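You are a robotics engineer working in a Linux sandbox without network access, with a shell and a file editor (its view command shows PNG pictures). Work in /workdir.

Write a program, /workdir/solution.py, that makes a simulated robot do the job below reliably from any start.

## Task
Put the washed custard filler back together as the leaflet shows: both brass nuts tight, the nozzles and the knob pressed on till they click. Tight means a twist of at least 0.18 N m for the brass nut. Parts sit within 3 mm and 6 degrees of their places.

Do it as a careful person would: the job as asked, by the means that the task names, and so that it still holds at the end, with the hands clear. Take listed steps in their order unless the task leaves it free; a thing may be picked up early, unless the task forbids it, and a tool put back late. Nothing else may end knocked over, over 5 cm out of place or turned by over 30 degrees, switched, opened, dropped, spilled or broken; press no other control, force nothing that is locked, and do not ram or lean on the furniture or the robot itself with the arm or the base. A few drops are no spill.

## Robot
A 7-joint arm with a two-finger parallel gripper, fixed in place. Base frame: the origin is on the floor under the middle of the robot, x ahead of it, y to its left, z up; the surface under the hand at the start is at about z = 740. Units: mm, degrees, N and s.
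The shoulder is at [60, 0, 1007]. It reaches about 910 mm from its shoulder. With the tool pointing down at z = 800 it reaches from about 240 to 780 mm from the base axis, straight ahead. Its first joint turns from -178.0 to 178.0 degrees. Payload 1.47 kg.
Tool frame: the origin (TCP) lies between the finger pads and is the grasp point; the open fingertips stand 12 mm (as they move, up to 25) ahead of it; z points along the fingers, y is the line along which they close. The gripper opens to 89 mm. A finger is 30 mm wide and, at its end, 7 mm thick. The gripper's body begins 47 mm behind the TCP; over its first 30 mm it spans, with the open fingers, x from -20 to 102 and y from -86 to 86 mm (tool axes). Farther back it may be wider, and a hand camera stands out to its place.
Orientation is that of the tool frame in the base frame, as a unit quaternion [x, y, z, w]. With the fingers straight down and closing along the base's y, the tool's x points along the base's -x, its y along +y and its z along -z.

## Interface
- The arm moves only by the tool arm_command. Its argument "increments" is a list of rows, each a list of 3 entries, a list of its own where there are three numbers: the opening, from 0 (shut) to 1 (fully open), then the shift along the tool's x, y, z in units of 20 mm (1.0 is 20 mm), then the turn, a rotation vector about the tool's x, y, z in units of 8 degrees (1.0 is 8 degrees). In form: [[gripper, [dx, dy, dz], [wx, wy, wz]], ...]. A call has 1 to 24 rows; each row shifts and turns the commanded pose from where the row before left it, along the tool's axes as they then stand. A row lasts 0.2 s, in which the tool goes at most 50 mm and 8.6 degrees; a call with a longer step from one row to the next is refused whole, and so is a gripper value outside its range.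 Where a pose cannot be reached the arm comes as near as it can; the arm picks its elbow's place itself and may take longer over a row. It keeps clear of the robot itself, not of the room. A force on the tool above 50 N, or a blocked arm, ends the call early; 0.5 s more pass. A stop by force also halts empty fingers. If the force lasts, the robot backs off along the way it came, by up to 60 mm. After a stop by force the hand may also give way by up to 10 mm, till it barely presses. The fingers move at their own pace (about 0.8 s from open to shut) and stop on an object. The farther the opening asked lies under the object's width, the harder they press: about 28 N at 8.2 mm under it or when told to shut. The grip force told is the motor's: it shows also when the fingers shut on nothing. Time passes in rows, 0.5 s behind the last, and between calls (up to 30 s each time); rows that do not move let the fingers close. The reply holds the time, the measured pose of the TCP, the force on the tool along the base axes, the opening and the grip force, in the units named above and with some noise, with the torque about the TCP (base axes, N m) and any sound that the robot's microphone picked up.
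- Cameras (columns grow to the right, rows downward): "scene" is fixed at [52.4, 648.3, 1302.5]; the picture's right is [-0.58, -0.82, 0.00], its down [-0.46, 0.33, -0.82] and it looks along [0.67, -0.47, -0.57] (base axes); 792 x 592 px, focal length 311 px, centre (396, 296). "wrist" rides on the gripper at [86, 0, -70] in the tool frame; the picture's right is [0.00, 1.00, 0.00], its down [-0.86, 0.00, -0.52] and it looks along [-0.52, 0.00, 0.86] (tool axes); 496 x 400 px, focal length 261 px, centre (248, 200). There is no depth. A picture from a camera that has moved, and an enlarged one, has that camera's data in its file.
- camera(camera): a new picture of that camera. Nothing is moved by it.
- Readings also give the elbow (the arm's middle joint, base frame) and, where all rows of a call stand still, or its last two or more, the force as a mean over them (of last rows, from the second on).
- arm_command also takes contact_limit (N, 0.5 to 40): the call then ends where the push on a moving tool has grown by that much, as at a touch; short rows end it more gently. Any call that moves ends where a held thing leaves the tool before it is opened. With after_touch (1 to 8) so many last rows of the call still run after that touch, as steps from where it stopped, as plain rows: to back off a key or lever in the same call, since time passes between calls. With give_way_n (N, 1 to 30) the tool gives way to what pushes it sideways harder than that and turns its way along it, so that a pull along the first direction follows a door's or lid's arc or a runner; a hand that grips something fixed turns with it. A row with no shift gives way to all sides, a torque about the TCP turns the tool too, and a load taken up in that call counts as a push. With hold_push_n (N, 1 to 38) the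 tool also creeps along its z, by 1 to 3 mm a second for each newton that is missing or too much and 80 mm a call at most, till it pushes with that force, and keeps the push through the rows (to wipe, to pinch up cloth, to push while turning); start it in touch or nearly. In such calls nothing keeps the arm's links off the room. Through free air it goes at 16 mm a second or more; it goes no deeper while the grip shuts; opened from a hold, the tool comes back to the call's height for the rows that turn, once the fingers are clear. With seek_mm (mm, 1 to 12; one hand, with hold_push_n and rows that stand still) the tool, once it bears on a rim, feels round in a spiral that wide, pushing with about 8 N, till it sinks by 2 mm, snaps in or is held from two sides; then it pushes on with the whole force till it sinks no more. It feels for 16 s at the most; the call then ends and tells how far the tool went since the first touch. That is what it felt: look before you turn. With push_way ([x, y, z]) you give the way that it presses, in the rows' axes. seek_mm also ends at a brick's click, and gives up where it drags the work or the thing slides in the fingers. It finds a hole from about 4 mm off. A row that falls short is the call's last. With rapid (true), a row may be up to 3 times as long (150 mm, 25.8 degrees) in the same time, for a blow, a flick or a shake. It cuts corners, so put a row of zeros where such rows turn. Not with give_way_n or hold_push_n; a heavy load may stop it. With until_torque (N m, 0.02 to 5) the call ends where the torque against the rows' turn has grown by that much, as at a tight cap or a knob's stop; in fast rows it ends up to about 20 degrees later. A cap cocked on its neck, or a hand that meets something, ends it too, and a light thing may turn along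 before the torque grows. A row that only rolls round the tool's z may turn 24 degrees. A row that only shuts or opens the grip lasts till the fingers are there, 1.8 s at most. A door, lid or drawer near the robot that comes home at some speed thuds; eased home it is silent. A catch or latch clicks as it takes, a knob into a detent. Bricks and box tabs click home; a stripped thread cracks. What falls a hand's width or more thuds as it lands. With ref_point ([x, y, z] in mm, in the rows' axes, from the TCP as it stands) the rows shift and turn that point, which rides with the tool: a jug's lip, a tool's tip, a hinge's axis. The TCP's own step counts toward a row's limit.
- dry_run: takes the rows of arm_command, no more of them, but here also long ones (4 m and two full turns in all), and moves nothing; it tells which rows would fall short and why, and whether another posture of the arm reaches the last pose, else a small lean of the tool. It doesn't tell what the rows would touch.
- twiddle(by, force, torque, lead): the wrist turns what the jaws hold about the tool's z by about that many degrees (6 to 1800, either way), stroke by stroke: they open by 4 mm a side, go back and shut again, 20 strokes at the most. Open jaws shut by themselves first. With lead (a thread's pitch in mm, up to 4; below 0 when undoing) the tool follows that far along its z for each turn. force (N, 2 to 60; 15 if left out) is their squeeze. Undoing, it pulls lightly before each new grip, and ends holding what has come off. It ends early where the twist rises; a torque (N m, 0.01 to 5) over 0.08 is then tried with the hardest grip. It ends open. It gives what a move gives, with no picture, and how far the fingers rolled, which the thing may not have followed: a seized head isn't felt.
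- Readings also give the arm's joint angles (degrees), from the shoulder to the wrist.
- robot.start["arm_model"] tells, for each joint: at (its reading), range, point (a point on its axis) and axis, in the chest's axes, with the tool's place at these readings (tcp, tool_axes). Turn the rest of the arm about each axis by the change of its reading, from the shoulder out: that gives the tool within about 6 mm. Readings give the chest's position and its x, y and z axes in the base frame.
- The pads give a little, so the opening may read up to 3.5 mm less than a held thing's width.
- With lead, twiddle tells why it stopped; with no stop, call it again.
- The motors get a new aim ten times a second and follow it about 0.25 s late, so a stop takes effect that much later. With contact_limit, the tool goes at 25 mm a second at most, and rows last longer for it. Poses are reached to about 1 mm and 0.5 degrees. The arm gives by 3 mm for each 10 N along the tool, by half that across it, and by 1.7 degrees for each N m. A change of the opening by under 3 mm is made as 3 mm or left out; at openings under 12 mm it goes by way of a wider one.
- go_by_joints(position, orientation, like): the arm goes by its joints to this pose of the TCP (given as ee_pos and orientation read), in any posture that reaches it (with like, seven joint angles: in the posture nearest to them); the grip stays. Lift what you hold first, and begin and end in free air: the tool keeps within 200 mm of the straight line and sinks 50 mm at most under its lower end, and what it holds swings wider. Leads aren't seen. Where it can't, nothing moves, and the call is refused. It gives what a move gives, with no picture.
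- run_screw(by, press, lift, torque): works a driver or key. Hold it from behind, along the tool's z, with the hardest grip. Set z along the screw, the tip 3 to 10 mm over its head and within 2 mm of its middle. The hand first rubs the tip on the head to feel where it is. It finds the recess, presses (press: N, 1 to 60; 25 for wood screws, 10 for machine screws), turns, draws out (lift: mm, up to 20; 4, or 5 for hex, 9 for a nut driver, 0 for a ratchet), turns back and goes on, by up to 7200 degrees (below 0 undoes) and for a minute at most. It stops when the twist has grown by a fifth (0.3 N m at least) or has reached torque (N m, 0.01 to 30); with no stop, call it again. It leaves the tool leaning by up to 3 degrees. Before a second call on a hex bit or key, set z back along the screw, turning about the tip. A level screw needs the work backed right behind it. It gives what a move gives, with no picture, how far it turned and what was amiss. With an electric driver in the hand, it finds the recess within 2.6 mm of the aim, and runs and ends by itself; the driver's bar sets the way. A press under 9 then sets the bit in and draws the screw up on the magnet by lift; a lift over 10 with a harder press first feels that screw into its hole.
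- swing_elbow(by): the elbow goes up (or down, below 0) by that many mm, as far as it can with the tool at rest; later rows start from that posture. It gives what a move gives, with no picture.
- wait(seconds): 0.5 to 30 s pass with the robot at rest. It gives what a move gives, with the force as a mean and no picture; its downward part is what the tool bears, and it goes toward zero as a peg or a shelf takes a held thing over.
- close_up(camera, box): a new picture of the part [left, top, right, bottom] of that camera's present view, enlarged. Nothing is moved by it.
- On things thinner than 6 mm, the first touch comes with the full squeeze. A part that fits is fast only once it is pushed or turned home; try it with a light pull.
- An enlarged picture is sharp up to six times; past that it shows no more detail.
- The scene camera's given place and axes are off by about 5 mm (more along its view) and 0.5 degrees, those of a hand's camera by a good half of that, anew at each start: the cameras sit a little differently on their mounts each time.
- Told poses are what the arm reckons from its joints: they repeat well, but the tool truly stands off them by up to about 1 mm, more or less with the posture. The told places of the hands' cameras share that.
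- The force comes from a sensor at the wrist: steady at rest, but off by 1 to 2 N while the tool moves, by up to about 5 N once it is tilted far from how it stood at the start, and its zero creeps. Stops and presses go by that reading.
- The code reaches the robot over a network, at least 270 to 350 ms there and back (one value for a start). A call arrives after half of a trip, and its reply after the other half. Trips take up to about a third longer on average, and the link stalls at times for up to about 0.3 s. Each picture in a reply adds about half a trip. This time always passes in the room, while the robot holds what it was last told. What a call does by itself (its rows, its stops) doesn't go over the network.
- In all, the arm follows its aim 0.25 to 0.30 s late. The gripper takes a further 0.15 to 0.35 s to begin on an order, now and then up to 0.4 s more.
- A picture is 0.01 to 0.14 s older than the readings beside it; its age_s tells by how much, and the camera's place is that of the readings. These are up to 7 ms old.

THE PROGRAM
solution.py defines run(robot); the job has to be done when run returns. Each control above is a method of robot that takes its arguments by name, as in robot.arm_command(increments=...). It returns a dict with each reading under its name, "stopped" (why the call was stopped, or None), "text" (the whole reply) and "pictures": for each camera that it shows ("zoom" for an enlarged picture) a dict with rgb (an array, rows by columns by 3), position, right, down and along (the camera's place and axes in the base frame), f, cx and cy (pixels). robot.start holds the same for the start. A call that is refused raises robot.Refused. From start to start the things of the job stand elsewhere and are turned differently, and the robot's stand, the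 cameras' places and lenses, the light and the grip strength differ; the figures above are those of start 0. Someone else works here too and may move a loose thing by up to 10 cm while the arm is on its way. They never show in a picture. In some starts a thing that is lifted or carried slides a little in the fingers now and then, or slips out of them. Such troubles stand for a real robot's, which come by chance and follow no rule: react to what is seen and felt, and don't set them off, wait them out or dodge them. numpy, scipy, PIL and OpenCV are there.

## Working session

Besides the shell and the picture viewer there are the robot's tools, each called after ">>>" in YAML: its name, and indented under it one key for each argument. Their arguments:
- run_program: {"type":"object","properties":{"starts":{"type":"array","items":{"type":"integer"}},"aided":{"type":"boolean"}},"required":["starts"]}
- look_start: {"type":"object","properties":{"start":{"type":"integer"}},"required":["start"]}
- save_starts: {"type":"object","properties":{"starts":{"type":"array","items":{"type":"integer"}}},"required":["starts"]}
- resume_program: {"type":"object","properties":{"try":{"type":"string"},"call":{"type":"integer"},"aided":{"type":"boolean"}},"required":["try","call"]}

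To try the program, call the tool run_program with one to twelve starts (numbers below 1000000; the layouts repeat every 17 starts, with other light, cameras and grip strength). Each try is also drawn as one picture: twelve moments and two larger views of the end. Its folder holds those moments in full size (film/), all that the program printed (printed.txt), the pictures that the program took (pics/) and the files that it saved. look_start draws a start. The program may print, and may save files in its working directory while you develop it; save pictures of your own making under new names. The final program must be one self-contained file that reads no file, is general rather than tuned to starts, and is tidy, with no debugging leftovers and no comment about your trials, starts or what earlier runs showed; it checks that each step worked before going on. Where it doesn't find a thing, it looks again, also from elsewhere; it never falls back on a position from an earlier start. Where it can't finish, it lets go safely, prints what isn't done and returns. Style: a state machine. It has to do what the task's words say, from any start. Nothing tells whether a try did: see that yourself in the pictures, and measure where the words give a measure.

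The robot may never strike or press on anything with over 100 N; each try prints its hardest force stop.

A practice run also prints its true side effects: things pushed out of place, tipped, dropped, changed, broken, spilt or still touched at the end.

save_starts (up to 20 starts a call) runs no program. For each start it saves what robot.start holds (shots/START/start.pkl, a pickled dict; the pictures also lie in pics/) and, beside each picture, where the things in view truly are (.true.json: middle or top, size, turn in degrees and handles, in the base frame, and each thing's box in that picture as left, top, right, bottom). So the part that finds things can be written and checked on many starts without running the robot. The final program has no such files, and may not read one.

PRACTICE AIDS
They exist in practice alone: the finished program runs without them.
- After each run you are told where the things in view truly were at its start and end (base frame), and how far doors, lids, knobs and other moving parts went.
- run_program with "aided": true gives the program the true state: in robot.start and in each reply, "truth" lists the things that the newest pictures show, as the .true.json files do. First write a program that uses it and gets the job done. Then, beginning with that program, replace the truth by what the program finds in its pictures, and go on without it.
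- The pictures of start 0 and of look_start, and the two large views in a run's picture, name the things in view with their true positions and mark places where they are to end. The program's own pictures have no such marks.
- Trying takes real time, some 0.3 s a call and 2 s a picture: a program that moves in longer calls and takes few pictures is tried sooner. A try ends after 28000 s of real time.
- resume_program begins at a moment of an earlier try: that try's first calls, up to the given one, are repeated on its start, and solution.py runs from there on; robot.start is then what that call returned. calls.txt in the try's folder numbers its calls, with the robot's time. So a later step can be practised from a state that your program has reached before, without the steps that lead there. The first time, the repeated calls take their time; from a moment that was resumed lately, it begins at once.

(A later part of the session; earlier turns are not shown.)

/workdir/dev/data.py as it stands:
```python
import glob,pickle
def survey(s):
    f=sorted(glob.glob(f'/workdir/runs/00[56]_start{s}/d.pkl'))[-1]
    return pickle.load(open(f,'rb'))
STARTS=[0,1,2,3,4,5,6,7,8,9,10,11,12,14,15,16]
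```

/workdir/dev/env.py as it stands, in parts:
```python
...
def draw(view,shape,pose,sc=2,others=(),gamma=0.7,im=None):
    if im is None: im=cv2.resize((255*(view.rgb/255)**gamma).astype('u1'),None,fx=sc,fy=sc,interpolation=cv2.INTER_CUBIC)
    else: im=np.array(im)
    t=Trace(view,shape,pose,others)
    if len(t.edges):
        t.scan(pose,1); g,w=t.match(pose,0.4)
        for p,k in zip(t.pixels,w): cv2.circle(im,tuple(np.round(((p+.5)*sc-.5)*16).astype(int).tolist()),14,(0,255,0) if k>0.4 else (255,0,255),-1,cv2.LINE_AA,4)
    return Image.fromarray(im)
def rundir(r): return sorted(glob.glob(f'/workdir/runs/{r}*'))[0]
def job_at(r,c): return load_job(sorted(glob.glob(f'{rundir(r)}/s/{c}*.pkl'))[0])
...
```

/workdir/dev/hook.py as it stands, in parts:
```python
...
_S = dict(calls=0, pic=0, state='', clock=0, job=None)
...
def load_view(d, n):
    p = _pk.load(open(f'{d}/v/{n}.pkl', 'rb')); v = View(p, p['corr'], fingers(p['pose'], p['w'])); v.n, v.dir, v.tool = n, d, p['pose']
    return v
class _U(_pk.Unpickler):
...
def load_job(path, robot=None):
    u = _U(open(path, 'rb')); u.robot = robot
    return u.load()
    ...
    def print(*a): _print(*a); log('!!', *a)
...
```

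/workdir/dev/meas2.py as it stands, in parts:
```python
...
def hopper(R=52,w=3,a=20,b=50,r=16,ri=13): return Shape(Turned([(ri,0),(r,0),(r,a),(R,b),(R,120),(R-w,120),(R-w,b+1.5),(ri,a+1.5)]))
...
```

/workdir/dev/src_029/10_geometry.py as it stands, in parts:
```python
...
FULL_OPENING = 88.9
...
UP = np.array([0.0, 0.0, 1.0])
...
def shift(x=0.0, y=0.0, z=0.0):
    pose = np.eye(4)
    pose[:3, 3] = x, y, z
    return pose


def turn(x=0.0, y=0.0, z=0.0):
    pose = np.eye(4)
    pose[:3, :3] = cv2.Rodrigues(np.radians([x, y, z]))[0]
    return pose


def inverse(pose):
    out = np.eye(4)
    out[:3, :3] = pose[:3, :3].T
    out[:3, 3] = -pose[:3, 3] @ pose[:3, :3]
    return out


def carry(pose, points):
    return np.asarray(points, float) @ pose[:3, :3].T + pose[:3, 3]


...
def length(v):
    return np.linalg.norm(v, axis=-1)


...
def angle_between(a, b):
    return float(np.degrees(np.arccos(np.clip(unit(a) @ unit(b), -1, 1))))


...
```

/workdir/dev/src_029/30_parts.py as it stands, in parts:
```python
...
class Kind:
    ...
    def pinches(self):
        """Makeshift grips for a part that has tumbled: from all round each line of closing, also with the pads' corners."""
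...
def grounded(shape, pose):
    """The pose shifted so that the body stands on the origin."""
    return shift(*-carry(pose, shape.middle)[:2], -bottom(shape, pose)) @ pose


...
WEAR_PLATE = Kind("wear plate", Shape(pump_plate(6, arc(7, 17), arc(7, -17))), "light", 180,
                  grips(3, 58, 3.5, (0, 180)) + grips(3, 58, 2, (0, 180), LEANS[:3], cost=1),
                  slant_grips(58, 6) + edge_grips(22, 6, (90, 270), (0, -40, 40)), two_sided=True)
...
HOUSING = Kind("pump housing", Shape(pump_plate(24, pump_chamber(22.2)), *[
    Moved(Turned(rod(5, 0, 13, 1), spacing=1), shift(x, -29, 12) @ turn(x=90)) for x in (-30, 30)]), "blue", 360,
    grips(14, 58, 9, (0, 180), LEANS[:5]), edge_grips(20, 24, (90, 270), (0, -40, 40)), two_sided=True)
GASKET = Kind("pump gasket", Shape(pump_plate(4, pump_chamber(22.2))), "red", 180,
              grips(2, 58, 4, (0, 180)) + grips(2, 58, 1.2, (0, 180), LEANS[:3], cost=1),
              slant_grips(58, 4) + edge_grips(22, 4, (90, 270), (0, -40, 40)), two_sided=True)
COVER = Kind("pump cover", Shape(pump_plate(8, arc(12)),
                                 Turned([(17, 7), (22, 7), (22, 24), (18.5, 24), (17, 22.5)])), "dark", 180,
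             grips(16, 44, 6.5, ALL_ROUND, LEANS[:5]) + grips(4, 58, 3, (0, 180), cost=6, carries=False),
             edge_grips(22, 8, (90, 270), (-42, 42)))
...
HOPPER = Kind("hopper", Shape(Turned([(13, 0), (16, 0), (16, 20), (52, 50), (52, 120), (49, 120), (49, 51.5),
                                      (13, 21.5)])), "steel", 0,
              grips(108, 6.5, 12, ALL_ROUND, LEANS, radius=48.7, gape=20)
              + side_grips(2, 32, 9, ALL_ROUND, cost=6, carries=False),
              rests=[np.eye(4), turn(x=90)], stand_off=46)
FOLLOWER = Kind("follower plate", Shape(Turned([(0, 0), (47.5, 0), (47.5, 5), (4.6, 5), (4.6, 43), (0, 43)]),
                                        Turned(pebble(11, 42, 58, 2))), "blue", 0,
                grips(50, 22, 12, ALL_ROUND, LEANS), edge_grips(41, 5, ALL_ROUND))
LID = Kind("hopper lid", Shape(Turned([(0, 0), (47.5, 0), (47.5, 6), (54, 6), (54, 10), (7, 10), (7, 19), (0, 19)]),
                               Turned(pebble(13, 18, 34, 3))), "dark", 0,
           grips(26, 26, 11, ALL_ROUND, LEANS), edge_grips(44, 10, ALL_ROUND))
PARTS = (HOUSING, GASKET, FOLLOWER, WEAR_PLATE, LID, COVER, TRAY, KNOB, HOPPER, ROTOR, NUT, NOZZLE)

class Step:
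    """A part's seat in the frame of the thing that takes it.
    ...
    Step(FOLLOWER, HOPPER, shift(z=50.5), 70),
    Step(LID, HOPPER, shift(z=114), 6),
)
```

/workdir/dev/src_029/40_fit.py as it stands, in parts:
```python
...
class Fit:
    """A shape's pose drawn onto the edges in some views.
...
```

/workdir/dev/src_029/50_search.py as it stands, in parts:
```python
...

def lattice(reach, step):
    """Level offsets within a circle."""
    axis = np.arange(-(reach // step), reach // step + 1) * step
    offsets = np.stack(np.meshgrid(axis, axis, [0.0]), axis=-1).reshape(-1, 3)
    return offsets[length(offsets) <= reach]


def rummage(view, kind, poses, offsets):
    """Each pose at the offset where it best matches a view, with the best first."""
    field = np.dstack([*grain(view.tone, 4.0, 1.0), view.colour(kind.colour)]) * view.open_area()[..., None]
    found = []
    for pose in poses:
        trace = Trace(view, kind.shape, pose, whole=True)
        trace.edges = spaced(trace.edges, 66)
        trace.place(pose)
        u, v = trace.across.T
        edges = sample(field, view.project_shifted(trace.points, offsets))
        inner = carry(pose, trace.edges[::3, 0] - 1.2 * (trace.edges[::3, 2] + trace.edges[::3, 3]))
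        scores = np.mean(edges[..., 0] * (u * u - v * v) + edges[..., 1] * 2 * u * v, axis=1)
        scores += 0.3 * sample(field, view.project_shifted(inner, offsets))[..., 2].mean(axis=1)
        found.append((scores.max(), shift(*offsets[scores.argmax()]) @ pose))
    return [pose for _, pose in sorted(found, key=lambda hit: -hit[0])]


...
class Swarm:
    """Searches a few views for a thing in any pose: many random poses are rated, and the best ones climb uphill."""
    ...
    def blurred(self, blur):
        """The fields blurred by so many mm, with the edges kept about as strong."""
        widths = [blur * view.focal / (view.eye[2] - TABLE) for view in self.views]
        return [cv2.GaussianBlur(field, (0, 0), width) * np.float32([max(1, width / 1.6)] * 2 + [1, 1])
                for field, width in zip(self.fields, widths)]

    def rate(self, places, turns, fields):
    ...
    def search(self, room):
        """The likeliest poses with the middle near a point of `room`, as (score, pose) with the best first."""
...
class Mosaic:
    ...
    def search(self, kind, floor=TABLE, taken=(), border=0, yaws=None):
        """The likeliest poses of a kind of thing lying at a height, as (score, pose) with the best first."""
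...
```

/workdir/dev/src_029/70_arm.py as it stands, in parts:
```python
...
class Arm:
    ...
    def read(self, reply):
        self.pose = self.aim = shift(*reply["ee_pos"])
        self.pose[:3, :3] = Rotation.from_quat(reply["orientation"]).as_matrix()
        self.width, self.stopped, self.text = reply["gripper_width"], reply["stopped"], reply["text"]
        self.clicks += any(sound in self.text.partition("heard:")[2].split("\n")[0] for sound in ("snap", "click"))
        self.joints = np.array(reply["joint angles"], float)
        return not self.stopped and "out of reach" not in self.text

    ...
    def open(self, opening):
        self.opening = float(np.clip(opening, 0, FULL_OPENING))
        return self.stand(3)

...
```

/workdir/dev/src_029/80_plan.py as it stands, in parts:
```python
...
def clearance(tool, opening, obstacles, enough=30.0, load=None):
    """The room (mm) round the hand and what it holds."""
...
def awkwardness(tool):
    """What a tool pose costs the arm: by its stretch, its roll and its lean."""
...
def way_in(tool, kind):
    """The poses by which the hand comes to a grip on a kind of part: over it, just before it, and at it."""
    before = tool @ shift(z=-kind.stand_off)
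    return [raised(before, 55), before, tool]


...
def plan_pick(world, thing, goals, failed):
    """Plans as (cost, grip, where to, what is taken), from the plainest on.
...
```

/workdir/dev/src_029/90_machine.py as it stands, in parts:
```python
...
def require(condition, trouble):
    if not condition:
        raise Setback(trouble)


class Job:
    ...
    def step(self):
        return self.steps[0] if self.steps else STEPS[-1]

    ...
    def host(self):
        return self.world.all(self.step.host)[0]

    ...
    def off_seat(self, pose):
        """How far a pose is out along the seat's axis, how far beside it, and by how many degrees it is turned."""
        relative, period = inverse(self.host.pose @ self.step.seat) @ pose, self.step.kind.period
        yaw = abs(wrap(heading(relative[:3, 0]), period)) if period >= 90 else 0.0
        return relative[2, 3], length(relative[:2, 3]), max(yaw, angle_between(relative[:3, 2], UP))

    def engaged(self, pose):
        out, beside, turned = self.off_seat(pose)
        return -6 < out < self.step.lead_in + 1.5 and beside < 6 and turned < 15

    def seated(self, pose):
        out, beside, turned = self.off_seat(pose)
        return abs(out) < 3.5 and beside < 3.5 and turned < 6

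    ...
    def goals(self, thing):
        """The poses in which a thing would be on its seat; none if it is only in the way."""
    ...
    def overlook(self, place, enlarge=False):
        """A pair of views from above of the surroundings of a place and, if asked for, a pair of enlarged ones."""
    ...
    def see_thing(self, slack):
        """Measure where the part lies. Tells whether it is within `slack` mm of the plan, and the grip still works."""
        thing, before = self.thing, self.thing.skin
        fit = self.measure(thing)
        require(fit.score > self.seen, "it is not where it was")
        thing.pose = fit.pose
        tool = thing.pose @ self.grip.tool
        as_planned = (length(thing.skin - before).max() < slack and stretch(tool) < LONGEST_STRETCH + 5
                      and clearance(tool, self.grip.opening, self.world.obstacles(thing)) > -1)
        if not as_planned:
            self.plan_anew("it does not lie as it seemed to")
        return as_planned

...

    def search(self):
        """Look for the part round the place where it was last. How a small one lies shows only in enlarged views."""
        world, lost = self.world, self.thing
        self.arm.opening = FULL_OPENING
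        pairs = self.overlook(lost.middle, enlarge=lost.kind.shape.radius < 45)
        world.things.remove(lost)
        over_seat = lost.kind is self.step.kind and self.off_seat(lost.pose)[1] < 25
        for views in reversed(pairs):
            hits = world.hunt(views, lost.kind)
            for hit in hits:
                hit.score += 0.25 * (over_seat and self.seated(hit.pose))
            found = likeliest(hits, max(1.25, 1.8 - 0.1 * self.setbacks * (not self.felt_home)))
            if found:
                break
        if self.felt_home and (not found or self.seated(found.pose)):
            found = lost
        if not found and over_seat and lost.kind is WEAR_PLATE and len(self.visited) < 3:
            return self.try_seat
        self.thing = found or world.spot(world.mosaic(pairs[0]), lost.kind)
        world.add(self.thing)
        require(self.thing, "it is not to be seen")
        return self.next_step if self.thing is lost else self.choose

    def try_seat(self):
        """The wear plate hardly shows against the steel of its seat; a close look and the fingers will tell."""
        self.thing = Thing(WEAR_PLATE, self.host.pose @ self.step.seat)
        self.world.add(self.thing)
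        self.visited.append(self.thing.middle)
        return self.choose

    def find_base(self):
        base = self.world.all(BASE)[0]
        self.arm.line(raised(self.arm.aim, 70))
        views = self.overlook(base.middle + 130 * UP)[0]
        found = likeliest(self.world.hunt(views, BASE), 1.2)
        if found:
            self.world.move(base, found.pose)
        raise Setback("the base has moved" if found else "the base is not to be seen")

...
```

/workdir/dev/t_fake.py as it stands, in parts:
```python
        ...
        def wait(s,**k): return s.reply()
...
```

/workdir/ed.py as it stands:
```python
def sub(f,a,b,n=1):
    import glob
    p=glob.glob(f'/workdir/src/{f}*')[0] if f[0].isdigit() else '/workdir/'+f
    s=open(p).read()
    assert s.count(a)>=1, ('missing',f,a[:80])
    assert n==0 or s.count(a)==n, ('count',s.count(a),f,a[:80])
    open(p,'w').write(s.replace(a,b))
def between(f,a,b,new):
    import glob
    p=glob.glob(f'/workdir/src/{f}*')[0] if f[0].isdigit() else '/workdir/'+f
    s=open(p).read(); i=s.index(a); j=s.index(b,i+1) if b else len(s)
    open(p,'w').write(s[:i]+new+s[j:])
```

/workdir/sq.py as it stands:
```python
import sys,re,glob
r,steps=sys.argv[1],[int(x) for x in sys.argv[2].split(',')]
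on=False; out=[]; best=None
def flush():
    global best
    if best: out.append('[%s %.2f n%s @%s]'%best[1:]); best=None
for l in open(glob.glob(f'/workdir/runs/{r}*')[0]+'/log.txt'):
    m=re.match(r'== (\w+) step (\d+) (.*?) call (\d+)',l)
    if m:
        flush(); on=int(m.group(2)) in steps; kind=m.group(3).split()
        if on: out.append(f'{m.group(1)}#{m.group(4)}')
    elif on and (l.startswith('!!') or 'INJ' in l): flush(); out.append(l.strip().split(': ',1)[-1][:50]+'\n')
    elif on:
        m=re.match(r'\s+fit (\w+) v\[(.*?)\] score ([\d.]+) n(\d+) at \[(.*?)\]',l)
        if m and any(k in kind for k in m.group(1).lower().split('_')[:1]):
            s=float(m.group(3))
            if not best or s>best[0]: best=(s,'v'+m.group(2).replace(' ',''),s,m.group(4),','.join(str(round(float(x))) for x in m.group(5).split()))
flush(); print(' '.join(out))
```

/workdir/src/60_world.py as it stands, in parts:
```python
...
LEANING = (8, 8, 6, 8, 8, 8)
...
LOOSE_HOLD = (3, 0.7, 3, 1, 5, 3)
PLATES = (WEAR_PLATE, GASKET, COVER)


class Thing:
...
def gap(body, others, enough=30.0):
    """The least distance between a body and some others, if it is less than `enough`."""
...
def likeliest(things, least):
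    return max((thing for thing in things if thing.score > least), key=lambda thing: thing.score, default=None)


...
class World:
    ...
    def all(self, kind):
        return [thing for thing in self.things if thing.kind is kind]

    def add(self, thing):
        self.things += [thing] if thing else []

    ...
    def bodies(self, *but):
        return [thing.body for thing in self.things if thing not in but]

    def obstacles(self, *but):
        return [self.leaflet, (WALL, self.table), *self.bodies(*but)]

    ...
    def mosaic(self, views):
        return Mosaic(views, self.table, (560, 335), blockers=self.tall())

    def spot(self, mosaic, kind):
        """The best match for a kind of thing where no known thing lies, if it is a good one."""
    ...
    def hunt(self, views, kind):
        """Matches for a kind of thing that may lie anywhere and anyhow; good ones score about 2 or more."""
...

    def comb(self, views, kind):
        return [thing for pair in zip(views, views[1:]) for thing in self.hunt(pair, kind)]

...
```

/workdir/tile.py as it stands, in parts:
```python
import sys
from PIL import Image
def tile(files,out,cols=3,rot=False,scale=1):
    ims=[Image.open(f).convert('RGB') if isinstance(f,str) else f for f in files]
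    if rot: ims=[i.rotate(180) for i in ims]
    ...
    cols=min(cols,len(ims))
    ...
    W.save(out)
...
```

```bash
cd /workdir && export OMP_NUM_THREADS=1 && cat > /tmp/e.py <<'EOF'
from ed import *
sub('60','''    def comb(self, views, kind):
''','''    def at_studs(self, views, kind, seat):
        """A guess for a thin plate that hardly shows: on edge against the studs or, steel on steel, on its seat."""
        poses = [seat @ grounded(kind.shape, turn(x=roll)) for roll in range(70, 111, 5)]
        hits = [hit for view in views for hit in rummage(view, kind, poses, lattice(16, 1))[:3]]
        fit = likeliest([Fit(views, kind.shape, hit, LEANING, 5, self.bodies()) for hit in hits], 0.42)
        return Thing(kind, fit.pose) if fit else Thing(kind, seat) if kind is WEAR_PLATE else None

    def comb(self, views, kind):
''')
sub('90','''        if not found and over_seat and lost.kind is WEAR_PLATE and len(self.visited) < 3:
            return self.try_seat
''','''        if not found and over_seat and lost.kind in (WEAR_PLATE, GASKET) and len(self.visited) < 3:
            found = world.at_studs(pairs[0], lost.kind, self.host.pose @ self.step.seat)
            self.visited.append(lost.middle)
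''')
between('90','    def try_seat(self):','    def find_base(self):','')
EOF
PYTHONPATH=. python3 /tmp/e.py; grep -n "def find_base" -B6 src/90_machine.py; python3 sq.py 029_start94 13,14 | cut -c1-700; python3 sq.py 029_start86 13 | cut -c1-700; python3 sq.py 029_start96 10,11 | cut -c1-700
```

```text
497-            self.visited.append(lost.middle)
498-        self.thing = found or world.spot(world.mosaic(pairs[0]), lost.kind)
499-        world.add(self.thing)
500-        require(self.thing, "it is not to be seen")
501-        return self.next_step if self.thing is lost else self.choose
502-
503:    def find_base(self):
choose#611 approach#611 [v617 0.84 n230 @770,107,771] pick#618 [v619 0.78 n219 @770,108,771] lift#621 [v623 0.79 n184 @771,106,812] carry#623 align#625 [v626 0.79 n184 @461,340,1031] insert#629 INJECTED seat drop follower plate
 injected seat drop
 recover#632 search#635 [v638,641 0.84 n361 @462,341,956] choose#641 there is no way to grip it
 recover#641 search#644 [v647,650 0.67 n348 @462,341,956] choose#650 there is no way to grip it
 recover#650 search#653 [v656,659 0.69 n358 @462,341,956] choose#659 there is no way to grip it
 recover#659 search#662 [v665,668 0.67 n351 @462,341,955] choose#668 there is no way to grip it
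 recover#668 search#671 [v674,677 0.66 n363 @462,341,956] choose#677 there is no way to grip it
 recover#677 search#680 [v683,686 0.68 n314 @462,342,955] choose#686 there is no way to grip it
 recover#686 search#689 [v692,695 0.70 n283 @462,342,955] choose#695 there is no way to grip it
 recover#695 search#698 [v701,704 0.70 n270 @463,341,955] choose#704 there is no way to grip it
 recover#704 search#707 [v710,713 0.75 n236 @462,341,955] choose#713 there is no way to grip it
 recover#713 search#716 [v719,722 0.69 n224 @462,342,955] choose#722 there is no way to grip it
 give_up#722 follower plate, hopper lid
 choose#724 approach#724 [v727 0.83 n269 @647,-25,758] pick#728 [v729 0.76 n241 @646,-25,758] lift#731 [v733 0.75 n218 @647,-25,798] carry#733 INJECTED route drop hopper lid 12 16 from seat 80
 injected route drop
 recover#738 search#741 [v744,747 0.66 n915 @629,180,758] choose#747 approach#747 [v751 0.64 n408 @628,180,759] pick#752 [v753 0.63 n365 @629,181,759] the fingers missed it
 recover#755 search#758 [v765,768 0.70 n594 @627,172,775] choose#768 approach#768 [v771 0.67 n309 @628,181,759] pick#772 [v773 0.60 n368 @628,181,760] the fingers missed it
 recover#775 search#778 [v781,787 0.69 n590 @626,173,774] choose#787 approach#787 [v790 0.67 n314 @627,182,760] pick#791 [v792 0.61 n368 @627,182,760] the fingers missed it
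 recover#794 search#797 [v800,803 0.69 n603 @627,174,775] choose#803 approach#803 [v807 0.63 n398 @626,182,759] pick#808 [v809 0.64 n390 @627,183,760] lift#811 [v813 0.24 n307 @621,187,754] it does not sit in the fingers as it should
 recover#814 [v817 0.59 n333 @621,189,773] carry#818 set_down#818 search#824 [v830,833 0.88 n555 @565,162,758] choose#833 approach#833 [v836 0.82 n273 @565,162,758] pick#837 [v838 0.72 n246 @564,162,757] lift#840 [v842 0.71 n216 @566,162,799] carry#842 align#844 [v847 0.84 n150 @462,341,922] insert#848 release#849 verify#851 [v852 0.84 n270 @462,341,993] next_step#852
choose#518 approach#518 [v524 0.70 n252 @606,-356,771] pick#525 [v526 0.72 n232 @607,-356,770] lift#528 [v530 0.68 n204 @607,-357,811] carry#530 align#532 [v533 0.66 n205 @453,9,1030] insert#536 INJECTED seat drop follower plate
 injected seat drop
 recover#539 search#542 [v545,548 0.70 n365 @453,8,957] choose#548 there is no way to grip it
 recover#548 search#551 [v554,557 0.69 n158 @455,2,886] choose#557 approach#557 [v560 0.64 n159 @454,8,943] pick#561 [v562 0.56 n118 @453,8,941] align#564 [v565 0.50 n79 @454,8,943] insert#569 release#569 verify#571 [v572 0.64 n161 @453,8,942] next_step#572
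choose#473 approach#473 [v476 0.73 n301 @429,119,748] pick#478 [v479 0.73 n276 @398,159,748] lift#481 [v483 0.63 n236 @396,160,788] carry#483 align#485 [v486 0.61 n235 @293,292,837] insert#489 INJECTED seat drop filling nozzle
 injected seat drop
 recover#492 search#495 [v499,503 0.63 n484 @300,300,775] choose#503 approach#503 [v506 0.72 n276 @429,119,748] pick#507 [v508 0.65 n276 @428,119,748] lift#510 [v512 0.68 n214 @426,118,788] carry#512 align#514 [v515 0.70 n216 @292,293,839] insert#518 press_on#519 release#521 verify#523 [v524 0.76 n165 @315,317,840] next_step#524 choose#524 approach#524 [v527 0.79 n47 @300,301,776] pick#528 [v529 0.00 n0 @300,301,775] it is not where it was
 recover#529 search#532 [v536,540 0.66 n525 @300,300,774] choose#540 approach#540 [v543 0.79 n46 @300,301,776] pick#544 [v545 0.00 n0 @300,300,774] it is not where it was
 recover#545 search#548 [v552,556 0.68 n524 @300,300,775] choose#556 approach#556 [v559 0.79 n46 @300,301,776] pick#560 [v561 0.00 n0 @300,300,775] it is not where it was
 recover#561 search#564 [v568,572 0.66 n521 @300,300,774] choose#572 approach#572 [v575 0.74 n49 @300,301,776] pick#576 [v577 0.00 n0 @300,300,774] it is not where it was
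 recover#577 search#580 [v584,588 0.68 n522 @300,300,774] choose#588 approach#588 [v591 0.78 n47 @300,301,776] pick#592 [v593 0.00 n0 @300,300,774] it is not where it was
 recover#593 search#596 [v600,604 0.68 n522 @300,300,774] choose#604 approach#604 [v607 0.76 n47 @300,301,776] pick#608 [v609 0.00 n0 @300,300,774] it is not where it was
 recover#609 search#612 [v616,620 0.69 n523 @300,300,775] choose#620 approach#620 [v624 0.79 n254 @300,300,775] pick#625 [v626 0.78 n208 @299,299,775] lift#628 [v630 0.70 n35 @298,300,783] carry#630 set_down#630 search#636 [v643,647 0.69 n550 @214,308,749] choose#647 approach#647 [v651 0.77 n274 @214,309,748] pick#652 [v653 0.75 n274 @214,309,749] lift#655 [v657 0.69 n237 @214,310,788] carry#657 align#660 [v661 0.64 n238 @337,252,838] insert#664 INJECTED seat drop filling nozzle
 injected seat drop
 recover#667 search#670 [v674,678 0.63 n510 @344,260,776] choose#678 approach#678 [v681 0.74 n233 @344,260,774] pick#682 [v683 0.70 n232 @344,260,774] lift#685 [v687 0.63 n173 @344,260,781] carry#687 set_down#687 search#692 [v696,700 0.62 n563 @350,172,749] choose#700 approach#700 [v703 0.78 n275 @350,172,748] pick#704 [v705 0.74 n276 @350,173,748] lift#707 [v709 0.73 n235 @349,172,788] carry#709 align#711 [v712 0.68 n235 @337,251,837] insert#715 press_on#716 release#718 verify#720 [v721 0.76 n166 @360,275,840] next_step#721
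```

```bash
cd /workdir && export OMP_NUM_THREADS=1 && cat > /tmp/t.py <<'EOF'
__name__='x'; exec(open('/workdir/dev/env.py').read()); _S['state']='sweep'
for r,c in (('029_start94','641_choose'),('029_start86','548_choose')):
    job=job_at(r,c); W=job.world; t=job.thing; H=job.host
    rel=inverse(H.pose)@t.pose; print(rel[:3,3],angle_between(rel[:3,2],UP),carry(rel,[0,0,50]),job.off_seat(t.pose))
    obs=W.obstacles(t)
    for name,gs in (('grips',FOLLOWER.grips),('pinches',FOLLOWER.pinches[::3])):
        res=[]
        for g in gs:
            tool=t.pose@g.tool
            if awkwardness(tool)<np.inf and angle_between(tool[:3,2],-UP)<35:
                res.append(([round(float(clearance(x,g.opening,obs,10)),1) for x in way_in(tool,t.kind)],round(angle_between(tool[:3,2],-UP))))
        res.sort(key=lambda x:-min(x[0])); print(name,res[:6])
EOF
python3 /tmp/t.py
```

```text
[  0.22  -0.34 122.75] 179.85441662225787 [ 0.14 -0.44 72.75] (np.float64(72.25232379911472), np.float64(0.4093770128182225), 179.85441662225787)
grips []
pinches [([10.0, 10.0, 2.8], 0), ([10.0, 10.0, 2.8], 0), ([10.0, 10.0, 2.8], 0), ([10.0, 10.0, 2.8], 0), ([10.0, 10.0, 2.1], 0), ([10.0, 10.0, 2.1], 0)]
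[  1.14   0.84 124.08] 175.7896346452493 [-1.15 -2.03 74.22] (np.float64(73.58303164853919), np.float64(1.414453579691021), 175.7896346452493)
grips []
pinches [([10.0, 10.0, 2.7], 4), ([10.0, 10.0, 2.5], 4), ([10.0, 10.0, 2.5], 4), ([10.0, 10.0, 2.5], 4), ([10.0, 10.0, 2.2], 4), ([10.0, 10.0, 2.2], 4)]
```

```bash
cd /workdir && export OMP_NUM_THREADS=1 && cat > /tmp/t.py <<'EOF'
__name__='x'; exec(open('/workdir/dev/env.py').read()); _S['state']='sweep'
ims=[]
for r,c,vs in (('029_start94','635_search',(638,641)),('029_start86','542_search',(545,548))):
    job=job_at(r,c); W=job.world; lost=job.thing; W.things.remove(lost); kind=lost.kind
    views=[load_view(rundir(r),n) for n in vs]
    seat=job.host.pose@job.step.seat
    for t in W.hunt(views,kind): print(round(t.score,2),np.round(job.off_seat(t.pose),1),round(gap(t.body,W.bodies()),1))
    sw=Swarm(views,kind,W.floor,[W.leaflet,*W.bodies()],W.random)
    f=Fit(views,kind.shape,seat,LEANING,5,W.bodies()); m=carry(f.pose,kind.shape.middle)
    print('seat',f.score,f.count,job.off_seat(f.pose),sw.rate(m[None],f.pose[None,:3,:3],sw.blurred(1.0)))
    ims+=[draw(v,kind.shape,f.pose,1.3,W.bodies()) for v in views]
tile(ims,'/tmp/a.png',2)
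EOF
python3 /tmp/t.py
```

```text
2.0 [ 72.3   0.4 179.9] 1.0
1.99 [ 72.2   0.5 179.2] 1.0
1.96 [ 72.2   0.8 178.1] 0.8
1.7 [ 57.7   3.  160.1] -0.5
1.62 [15.2  6.8 42. ] -0.4
1.53 [59.8  1.7 13.6] 1.0
1.58 [ 65.9   1.2 171. ] 0.0
1.69 [67.2  0.6  2.3] 0.8
1.7 [67.3  0.4  0.8] 1.2
1.69 [67.3  0.4  0.8] 1.0
seat 0.3379855995610211 375 (np.float64(5.679167304115595), np.float64(0.777814973531879), 4.910558733408635) [0.21]
1.83 [ 73.6   1.4 175.8] 0.2
1.76 [ 73.7   1.4 175.5] 0.2
1.61 [68.3  1.1  2.8] 0.2
1.7 [ 73.3   1.7 175.6] 0.0
1.4 [ 55.6   3.6 161.1] -1.0
1.45 [ 53.4   4.6 156.7] -1.2
1.31 [62.8  1.7  5. ] 0.0
1.41 [ 51.8   4.8 156.6] -1.2
1.62 [ 73.6   1.4 175.7] 0.2
1.5 [68.3  1.3  4.4] 0.0
seat 0.6843031136376969 345 (np.float64(-2.0011726179229754), np.float64(0.7691310521381375), 0.999177513092794) [0.31]
```

View /tmp/a.png

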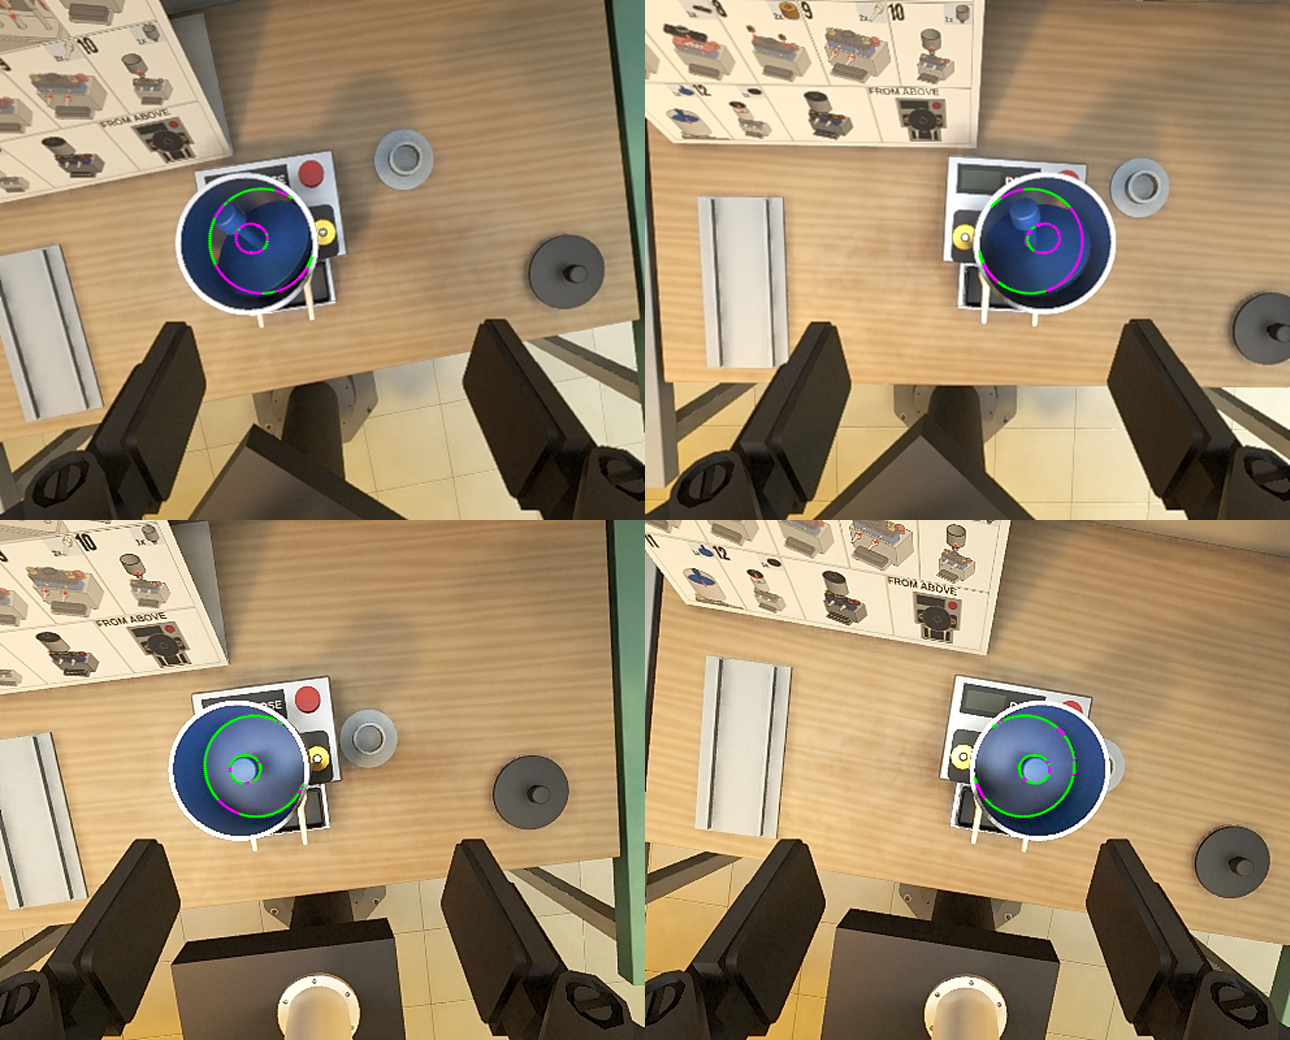

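```bash
cd /workdir && export OMP_NUM_THREADS=1 && cat src/10_geometry.py | sed -n 1,94p && cat > /tmp/t.py <<'EOF'
__name__='x'; exec(open('/workdir/dev/env.py').read()); _S['state']='sweep'
ims=[]
for r,c,vs in (('029_start94','635_search',(638,641)),('029_start94','653_search',(656,659)),('029_start86','542_search',(545,548))):
    job=job_at(r,c); W=job.world; lost=job.thing; W.things.remove(lost); kind=lost.kind
    views=[load_view(rundir(r),n) for n in vs]
    seat=job.host.pose@job.step.seat
    poses=[seat@shift(z=length(t)/3)@turn(*t) for t in lattice(40,8)]
    t0=time.time()
    fits=[Fit(views,kind.shape,p,LEANING,5,W.bodies()) for p in poses]
    print(time.time()-t0,len(poses))
    fits.sort(key=lambda f:-f.score)
    for f in fits[:4]: print(round(f.score,2),f.count,np.round(job.off_seat(f.pose),1),carry(inverse(seat)@f.pose,[0,0,50]),round(gap((kind.shape,f.pose),W.bodies()),1))
    hits=[h for v in views for h in rummage(v,kind,poses,lattice(2,1))[:3]]
    for f in [Fit(views,kind.shape,p,LEANING,5,W.bodies()) for p in hits]: print('  r',round(f.score,2),f.count,np.round(job.off_seat(f.pose),1),carry(inverse(seat)@f.pose,[0,0,50]))
    f=fits[0]
    ims+=[draw(v,kind.shape,f.pose,1.3,W.bodies()) for v in views]
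    t=Thing(kind,f.pose); W.add(t)
    for p in plan_pick(W,t,job.goals(t),[]): print(p[0], p[1] and (p[1].width,p[1].cost,(t.pose@p[1].tool)[:3,2]), p[2] is not None and (p[2][:3,3], p[2][2,:3]))
tile(ims[:4],'/tmp/a.png',2)
EOF
python3 /tmp/t.py
```

```text
import contextlib
import copy
import functools

import cv2
import numpy as np
from scipy.spatial import cKDTree
from scipy.spatial.transform import Rotation

TABLE = 740.0
SHOULDER = np.array([60.0, 0.0, 1007.0])
FULL_OPENING = 88.9
SHORTEST_STRETCH, LONGEST_STRETCH = 170.0, 636.0
WIDEST_BEARING = 106.0
UP = np.array([0.0, 0.0, 1.0])


# ---------------------------------------------------------------- poses (4 x 4, mm and degrees)

def shift(x=0.0, y=0.0, z=0.0):
    pose = np.eye(4)
    pose[:3, 3] = x, y, z
    return pose


def turn(x=0.0, y=0.0, z=0.0):
    pose = np.eye(4)
    pose[:3, :3] = cv2.Rodrigues(np.radians([x, y, z]))[0]
    return pose


def inverse(pose):
    out = np.eye(4)
    out[:3, :3] = pose[:3, :3].T
    out[:3, 3] = -pose[:3, 3] @ pose[:3, :3]
    return out


def carry(pose, points):
    return np.asarray(points, float) @ pose[:3, :3].T + pose[:3, 3]


def rotvec(pose):
    return Rotation.from_matrix(pose[:3, :3]).as_rotvec(degrees=True)


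def length(v):
    return np.linalg.norm(v, axis=-1)


def unit(v):
    v = np.asarray(v, float)
    return v / (length(v)[..., None] + 1e-12)


def wrap(angle, period=360.0):
    return (angle + period / 2) % period - period / 2


def heading(v):
    return float(np.degrees(np.arctan2(v[1], v[0])))


def angle_between(a, b):
    return float(np.degrees(np.arccos(np.clip(unit(a) @ unit(b), -1, 1))))


def swing(a, b):
    """The shortest turn that takes direction a to direction b."""
    return turn(*unit(np.cross(a, b)) * angle_between(a, b))


def about(point, rotation):
    return shift(*point) @ rotation @ shift(*-np.asarray(point, float))


def blend(a, b, share):
    return shift(*share * (b - a)[:3, 3]) @ a @ turn(*share * rotvec(inverse(a) @ b))


def to_polar(pose):
    """A tool pose as bearing, radius, height, lean (two numbers) and roll, seen from the shoulder."""
    offset = pose[:3, 3] - SHOULDER
    local = turn(z=-heading(offset)) @ pose
    lean = swing(-UP, local[:3, 2])
    roll = heading((inverse(lean) @ local)[:3, 0])
    return np.array([heading(offset), length(offset[:2]), pose[2, 3], *rotvec(lean)[:2], roll])


def from_polar(polar):
    bearing, radius, height, lean_x, lean_y, roll = polar
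    return (shift(*SHOULDER[:2]) @ turn(z=bearing) @ shift(radius, 0, height)
            @ turn(lean_x, lean_y) @ turn(z=roll) @ turn(x=180))

3.2496700286865234 81
0.53 536 [15.3  6.8 42.1] [ 23.27 -13.09  52.38] -0.3
0.53 542 [15.1  6.8 42. ] [ 23.24 -13.07  52.23] -0.5
0.46 518 [23.7  1.5 27.4] [21.61 -9.21 68.1 ] 0.0
0.45 550 [17.8  3.9 36.9] [ 23.1  -12.34  57.79] 0.5
  r 0.45 547 [17.1  4.4 37.8] [ 23.03 -12.61  56.61]
  r 0.4 490 [19.5  1.1 21.6] [17.32 -7.88 65.99]
  r 0.54 534 [15.1  6.8 42.1] [ 23.26 -13.09  52.26]
  r 0.54 534 [15.1  6.8 42.1] [ 23.26 -13.09  52.26]
  r 0.46 562 [19.1  2.8 35.1] [ 23.   -11.92  60.05]
  r 0.45 553 [19.1  2.8 35. ] [ 23.   -11.88  60.08]
inf None False
inf None False
5.299684076389602 (22, 4.75, array([ 0.05,  0.31, -0.95])) (array([340.48, 480.43, 740.44]), array([0., 0., 1.]))
inf None False
4.584769010543823 81
0.52 432 [17.4  6.9 42.8] [ 23.69 -13.21  54.05] 0.5
0.52 432 [17.3  6.8 42.8] [ 23.68 -13.2   54.04] 0.5
0.51 431 [17.4  6.8 42.8] [ 23.66 -13.23  54.08] 0.5
0.51 431 [17.3  6.8 42.8] [ 23.66 -13.22  54.04] 0.5
  r 0.37 382 [13.3  4.9 37.5] [ 22.76 -12.66  52.96]
  r 0.29 396 [20.6  3.4 30. ] [22.03 -4.23 63.88]
  r 0.22 339 [12.1  2.6 22. ] [13.88  8.43 58.49]
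  r 0.26 373 [12.9  2.1 18.8] [-13.08 -11.94  60.27]
  r 0.25 310 [ 4.6  4.7 14.7] [-15.88  -6.39  52.96]
  r 0.21 432 [17.6  4.5 30.8] [13.88 18.67 60.59]
inf None False
inf None False
5.366872340540859 (22, 4.75, array([ 0.06,  0.29, -0.95])) (array([340.48, 480.43, 740.44]), array([0., 0., 1.]))
inf None False
4.763234376907349 81
0.68 345 [-2.   0.8  1. ] [ 0.81 -0.49 47.99] -1.3
0.68 346 [-2.   0.8  0.9] [ 0.81 -0.46 48.02] -1.3
0.68 344 [-2.   0.8  1. ] [ 0.78 -0.49 48.03] -1.3
0.68 346 [-2.   0.8  1. ] [ 0.83 -0.52 48.04] -1.3
  r 0.69 341 [-2.   0.8  1. ] [ 0.81 -0.49 47.97]
  r 0.68 341 [-2.   0.8  1. ] [ 0.77 -0.46 48.  ]
  r 0.56 292 [-4.7  0.5 10.1] [ 6.55  6.54 44.48]
  r 0.68 347 [-2.   0.8  1. ] [ 0.87 -0.44 47.99]
  r 0.68 344 [-2.   0.8  1. ] [ 0.82 -0.52 48.04]
  r 0.68 343 [-2.   0.8  1.1] [ 0.75 -0.54 48.02]
0.04243471181592486 (22, 0.0, array([-0.01,  0.01, -1.  ])) (array([453.2 ,   7.72, 912.63]), array([ 0.  , -0.01,  1.  ]))
0.11697673121389755 (22, 0.0, array([-0.01,  0.01, -1.  ])) (array([383.22, 179.1 , 740.48]), array([-0., -0.,  1.]))
0.039862953474930005 (22, 0.0, array([-0.01,  0.01, -1.  ])) (array([383.22, 179.1 , 740.48]), array([0., 0., 1.]))
inf None False
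```

```bash
cd /workdir && export OMP_NUM_THREADS=1 && cat > /tmp/e.py <<'EOF'
from ed import *
between('60','    def at_studs(self','    def comb(self','''    def lodged(self, views, kind, seat):
        """A guess for a part that has fallen onto its seat and hardly shows there; the wear plate may not at all."""
        fits = [Fit(views, kind.shape, seat @ pose, LEANING, 5, self.bodies()) for pose in LODGINGS.get(kind, ())]
        fit = likeliest(fits, 0.42)
        return Thing(kind, fit.pose) if fit else Thing(kind, seat) if kind is WEAR_PLATE else None

''')
sub('60','''PLATES = (WEAR_PLATE, GASKET, COVER)
''','')
sub('30','''PARTS = (HOUSING''','''PLATES = (WEAR_PLATE, GASKET, COVER)
PARTS = (HOUSING''')
sub('30','''    Step(LID, HOPPER, shift(z=114), 6),
)
''','''    Step(LID, HOPPER, shift(z=114), 6),
)

# How a part may lodge if it slips over its seat: a thin plate on edge at the studs, the follower aslant in the hopper.
LODGINGS = {kind: [shift(x, y) @ grounded(kind.shape, turn(x=roll))
                   for x in (-8, 0, 8) for y in (-13, -8, 8, 13) for roll in (78, 90, 102)]
            for kind in (WEAR_PLATE, GASKET)}
LODGINGS[FOLLOWER] = [shift(z=length(tilt) / 3) @ turn(*tilt) for tilt in lattice(40, 8)]
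''')
between('50','def lattice(','def rummage(','')
sub('10','''def about(point''','''def lattice(reach, step):
    """Level offsets within a circle."""
    axis = np.arange(-(reach // step), reach // step + 1) * step
    offsets = np.stack(np.meshgrid(axis, axis, [0.0]), axis=-1).reshape(-1, 3)
    return offsets[length(offsets) <= reach]


def about(point''')
between('90','    def search(self):','    def find_base(self):','''    def search(self):
        """Look for the part round the place where it was last. How a small one lies shows only in enlarged views."""
        world, lost = self.world, self.thing
        self.arm.opening = FULL_OPENING
        pairs = self.overlook(lost.middle, enlarge=lost.kind.shape.radius < 45)
        world.things.remove(lost)
        for views in reversed(pairs):
            hits = world.hunt(views, lost.kind)
            for hit in hits:
                hit.score += 0.25 * (self.at_seat(lost) and self.seated(hit.pose))
            found = likeliest(hits, max(1.25, 1.8 - 0.1 * self.setbacks * (not self.felt_home)))
            if found:
                break
        doubtful = lost.kind is FOLLOWER if found else len(self.visited) < 3
        if doubtful and self.at_seat(found or lost):
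            found = world.lodged(pairs[0], lost.kind, self.host.pose @ self.step.seat)
            self.visited.append(lost.middle)
        if self.felt_home and (not found or self.seated(found.pose)):
            found = lost
        self.thing = found or world.spot(world.mosaic(pairs[0]), lost.kind)
        world.add(self.thing)
        require(self.thing, "it is not to be seen")
        return self.next_step if self.thing is lost else self.choose

''')
sub('90','''    def engaged(self, pose):
''','''    def at_seat(self, thing):
        return thing.kind is self.step.kind and self.off_seat(thing.pose)[1] < 25

    def engaged(self, pose):
''')
sub('90','''        require(fit.score > self.seen, "it is not where it was")
        thing.pose = fit.pose
        tool =''','''        if fit.count > thing.kind.shape.radius or not self.setbacks:
            require(fit.score > self.seen, "it is not where it was")
            thing.pose = fit.pose
        tool =''')
EOF
PYTHONPATH=. python3 /tmp/e.py; cat dev/hook.py | head -120
```

```text
# ================================================================ DEV HOOKS (not part of the final program)
import pickle as _pk, os as _os, time as _time, sys as _sys, re as _re, traceback as _tb, io as _io
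from PIL import Image as _Im
np.set_printoptions(precision=2, suppress=True, linewidth=200)
cv2.setNumThreads(1)
_LOG = open('log.txt', 'w', buffering=1) if DEV.get('live') else None
_S = dict(calls=0, pic=0, state='', clock=0, job=None)
import builtins as _bi
def log(*a):
    _bi.print(*a, file=_LOG)
def pstr(P):
    return f"{P[:3,3]} {rotvec(P)}"
class _Spy:
    def __init__(s, r): s._r = r; s.start = r.start; s.Refused = r.Refused
    def __getattr__(s, name):
        f = getattr(s._r, name)
        def g(**kw):
            r = f(**kw); _S['calls'] += 1
            opts = {k: (np.round(v, 2).tolist()) for k, v in kw.items() if k not in ('increments', 'camera', 'box')}
            if 'clock' in r:
                _S['clock'] = r['clock']
                known = ('clock', 'ee_pos', 'orientation', 'contact_force', 'mean force', 'torque', 'gripper_width', 'grasp_force', 'joint angles', 'elbow', 'chest', 'joints allow')
                extra = ' | '.join(l for l in r['text'].splitlines() if l.strip() and not l.startswith(known))
                log(f"   #{_S['calls']} t{r['clock']} {name}[{len(kw.get('increments', []))}] {opts or ''} p{r['ee_pos']} F{r.get('mean force', r['contact_force'])} T{r['torque']} w{r['gripper_width']} g{r['grasp_force']} J7 {','.join(str(round(x)) for x in r['joint angles'] + r['elbow'])} :: {extra}")
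            elif name == 'dry_run':
                if 'fall short' in r['text'] or _S['calls'] < 5: log('   dry', r['text'])
            elif 'truth' in r: _S['truth'] = r['truth']
            return r
        return g
_look = Arm.look
def _look2(self, *a, **k):
    v = _look(self, *a, **k); v.n = _S['calls']
    _os.makedirs('v', exist_ok=True)
    _pk.dump(dict(rgb=v.rgb.astype('u1'), position=v.told[:3, 3], right=v.told[:3, 0], down=v.told[:3, 1], along=v.told[:3, 2], f=v.focal, cx=v.centre[0] + .5, cy=v.centre[1] + .5, pose=self.pose, w=self.width, corr=self.correction), open(f'v/{v.n}.pkl', 'wb'))
    return v
_KINDS = {k: v for k, v in list(globals().items()) if isinstance(v, Kind)}
_fit = Fit.__init__
_FITS = []
def _fit2(self, views, shape, guess, *a, **k):
    _fit(self, views, shape, guess, *a, **k)
    if _S['state'] in ('sweep', 'take_stock') or shape is TABLE_TOP.shape: return
    name = ([n for n, v in _KINDS.items() if v.shape is shape] + ['?'])[0]
    n = [getattr(v, 'n', -1) for v in views]
    log(f"      fit {name} v{n} score {self.score:.2f} n{sum(len(t.edges) for t in self.traces)} at {carry(self.pose, shape.middle)} moved {carry(self.pose, shape.middle) - carry(guess, shape.middle)} {rotvec(self.pose @ inverse(guess))}")
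    for t in self.traces:
        _FITS.append(dict(n=getattr(t.view, 'n', -1), name=name, state=_S['state'], pose=self.pose, guess=guess, score=self.score, px=t.view.project(carry(self.pose, t.edges[:, 0])).astype('f4'), w=t.match(self.pose, 0.4)[1].astype('f2')))
_GLOBAL = {}
for _k, _v in list(globals().items()):
    if isinstance(_v, Shape): _GLOBAL[_k] = _v
    if isinstance(_v, Kind): _GLOBAL[_k] = _v; _GLOBAL[_k + '.shape'] = _v.shape
for _i, _v in enumerate(STEPS): _GLOBAL[f'step{_i}'] = _v
_IDS = {id(v): k for k, v in _GLOBAL.items()}
class _P(_pk.Pickler):
    def persistent_id(s, o):
        if isinstance(o, _Spy): return 'robot'
        if isinstance(o, View) and hasattr(o, 'n'): return ('view', getattr(o, 'dir', _os.getcwd()), o.n, o.pose.tolist())
        return _IDS.get(id(o))
def load_view(d, n):
    p = _pk.load(open(f'{d}/v/{n}.pkl', 'rb')); v = View(p, p['corr'], fingers(p['pose'], p['w'])); v.n, v.dir, v.tool = n, d, p['pose']
    return v
class _U(_pk.Unpickler):
    robot = None
    def persistent_load(s, k):
        if k == 'robot': return s.robot
        if isinstance(k, tuple):
            v = load_view(k[1], k[2]); v.pose = np.array(k[3]); return v
        return _GLOBAL[k]
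    def find_class(s, m, n):
        return globals()[n] if n in ('Job', 'Arm', 'World', 'Thing', 'Grip', 'View', 'Step') else super().find_class(m, n)
def _save(job, name):
    import types
    m = types.ModuleType('solmod'); _sys.modules['solmod'] = m
    for c in (Job, Arm, World, Thing, Grip, View, Step): c.__module__ = 'solmod'; setattr(m, c.__name__, c)
    _os.makedirs('s', exist_ok=True)
    _P(open(f"s/{_S['calls']}_{name}.pkl", 'wb')).dump(job)
    _pk.dump(_FITS, open('fits.pkl', 'wb'))
def load_job(path, robot=None):
    u = _U(open(path, 'rb')); u.robot = robot
    return u.load()
def run(robot):
    Arm.look = _look2; Fit.__init__ = _fit2
    global print
    _print = globals().get('print', _bi.print)
    def print(*a): _print(*a); log('!!', *a)
    robot = _Spy(robot); t0 = _time.time()
    if DEV.get('resume'):
        job = load_job(DEV['resume'], robot); base = _os.path.basename(DEV['resume'])[:-4].split('_', 1)
        _S['calls'] = int(base[0]); state = getattr(job, base[1])
        if 'ee_pos' in robot.start: job.arm.read(robot.start)
    else:
        job = Job(robot); state = job.sweep
    if DEV.get('noscrew'):
        def screw(self):
            self.let_go(); self.withdraw(); return self.next_step
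        Job.screw = screw
    if DEV.get('code'):
        env = dict(globals(), job=job, arm=job.arm, robot=robot, state=state); exec(DEV['code'], env); state = env['state']
    try:
        while state:
            _S['state'] = name = state.__name__
            _save(job, name)
            done = len(STEPS) - len(job.steps)
            if name == 'choose' and done >= DEV.get('until', 99): break
            extra = ''
            if job.hold is not None and job.steps:
                try: extra = f"hold-vs-nominal {pstr(job.hold @ job.grip.tool)} to-seat {pstr(inverse(job.host.pose @ job.seat) @ job.arm.pose @ job.hold)}"
                except Exception: pass
            log(f"== {name} step {done} {job.steps[0].kind.name if job.steps else ''} call {_S['calls']} t{_S['clock']} real {_time.time() - t0:.0f} cpu {_time.process_time():.0f} {extra}")
            state = job.advance(state) if hasattr(job, 'advance') else state()
            if name == 'take_stock':
                for t in job.world.things: log('   ', t.kind.name, round(t.score, 2), t.middle, round(heading(t.pose[:3, 0])), round(angle_between(t.pose[:3, 2], UP)))
                log('    correction', pstr(job.arm.correction))
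    except Exception:
        log(_tb.format_exc()); print(_tb.format_exc()[-600:])
    _save(job, 'end')
    print('left', len(job.steps), 't', _S['clock'], 'real', round(_time.time() - t0), 'cpu', round(_time.process_time()))
```

```bash
cd /workdir && export OMP_NUM_THREADS=1 && cat > /tmp/e.py <<'EOF'
from ed import *
sub('90','''if found else len(self.visited) < 3
''','''if found else not self.felt_home and len(self.visited) < 3
''')
EOF
PYTHONPATH=. python3 /tmp/e.py; cat > dev/t_search.py <<'EOF'
__name__='x'; exec(open('/workdir/dev/env.py').read()); _S['state']='sweep'
import os,re
cases=[]
for d in sorted(glob.glob('/workdir/runs/'+sys.argv[1])):
    seen=set()
    fs=sorted(glob.glob(d+'/s/*_search.pkl'),key=lambda f:int(os.path.basename(f).split('_')[0]))
    for f in fs:
        job=load_job(f); key=len(job.steps)
        if key not in seen: cases.append((d,f)); seen.add(key)
pid=os.fork()
for d,f in cases[(pid==0)::2]:
    c=int(os.path.basename(f).split('_')[0]); job=load_job(f); kind=job.thing.kind
    ns=sorted(int(os.path.basename(v)[:-4]) for v in glob.glob(d+'/v/*.pkl')); ns=[k for k in ns if k>c]
    small=kind.shape.radius<45; ns=ns[:4 if small else 2]
    if len(ns)<2+2*small or ns[-1]>c+20: continue
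    V=[load_view(d,k) for k in ns]
    job.overlook=lambda *a,**k:[(V[0],V[2]),(V[1],V[3])] if small else [tuple(V)]
    after=sorted(glob.glob(f'{d}/s/{ns[-1]}_*.pkl')); old=load_job(after[0]).thing if after else None
    try: st=job.search().__name__
    except Setback as e: st=str(e)
    new=job.thing
    same=(old is None and new is None) or (old and new and length(old.middle-new.middle)<4)
    print(d[-11:],c,15-len(job.steps),kind.name,'same' if same else f'DIFF old {old and old.middle} {old and round(old.score,2)} new {new and new.middle} {new and round(new.score,2)} {st}',flush=True)
if pid==0: os._exit(0)
os.wait()
EOF
timeout 570 python3 dev/t_search.py '029*' > /tmp/o.txt; grep -c same /tmp/o.txt; grep -v same /tmp/o.txt
```

```text
42
029_start86 363 8 brass nut DIFF old [298.97 143.22 747.46] 1.32 new [460.25  42.14 876.8 ] 2.33 choose
029_start86 542 13 follower plate DIFF old [453.2    7.03 957.29] 1.83 new [453.77   8.06 939.63] 0.0 choose
029_start89 225 3 lobe rotor DIFF old [321.66 260.95 751.41] 1.25 new [338.83 386.97 751.54] 2.55 choose
029_start89 707 8 brass nut DIFF old [212.63 383.68 747.44] 1.42 new [363.3  404.32 746.97] 2.91 choose
029_start89 749 9 brass nut DIFF old [425.72 380.17 876.35] 1.76 new [606.21 332.89 747.42] 0.88 choose
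029_start92 236 2 wear plate DIFF old [503.37 325.22 822.83] 0.0 new [511.91 326.76 847.25] 0.0 choose
029_start94 635 13 follower plate DIFF old [462.43 341.48 956.03] 2.0 new [465.68 353.33 949.59] 0.0 choose
029_start95 438 6 pump gasket DIFF old None None new [337.61 375.05 877.01] 0.0 choose
029_start96 404 8 brass nut DIFF old [264.15 418.13 748.47] 2.12 new None None it is not to be seen
029_start96 495 10 filling nozzle DIFF old [428.55 119.   747.8 ] 1.14 new [299.71 300.06 774.82] 1.87 choose
029_start97 222 4 lobe rotor DIFF old [344.81 393.37 837.86] 1.75 new None None it is not to be seen
```

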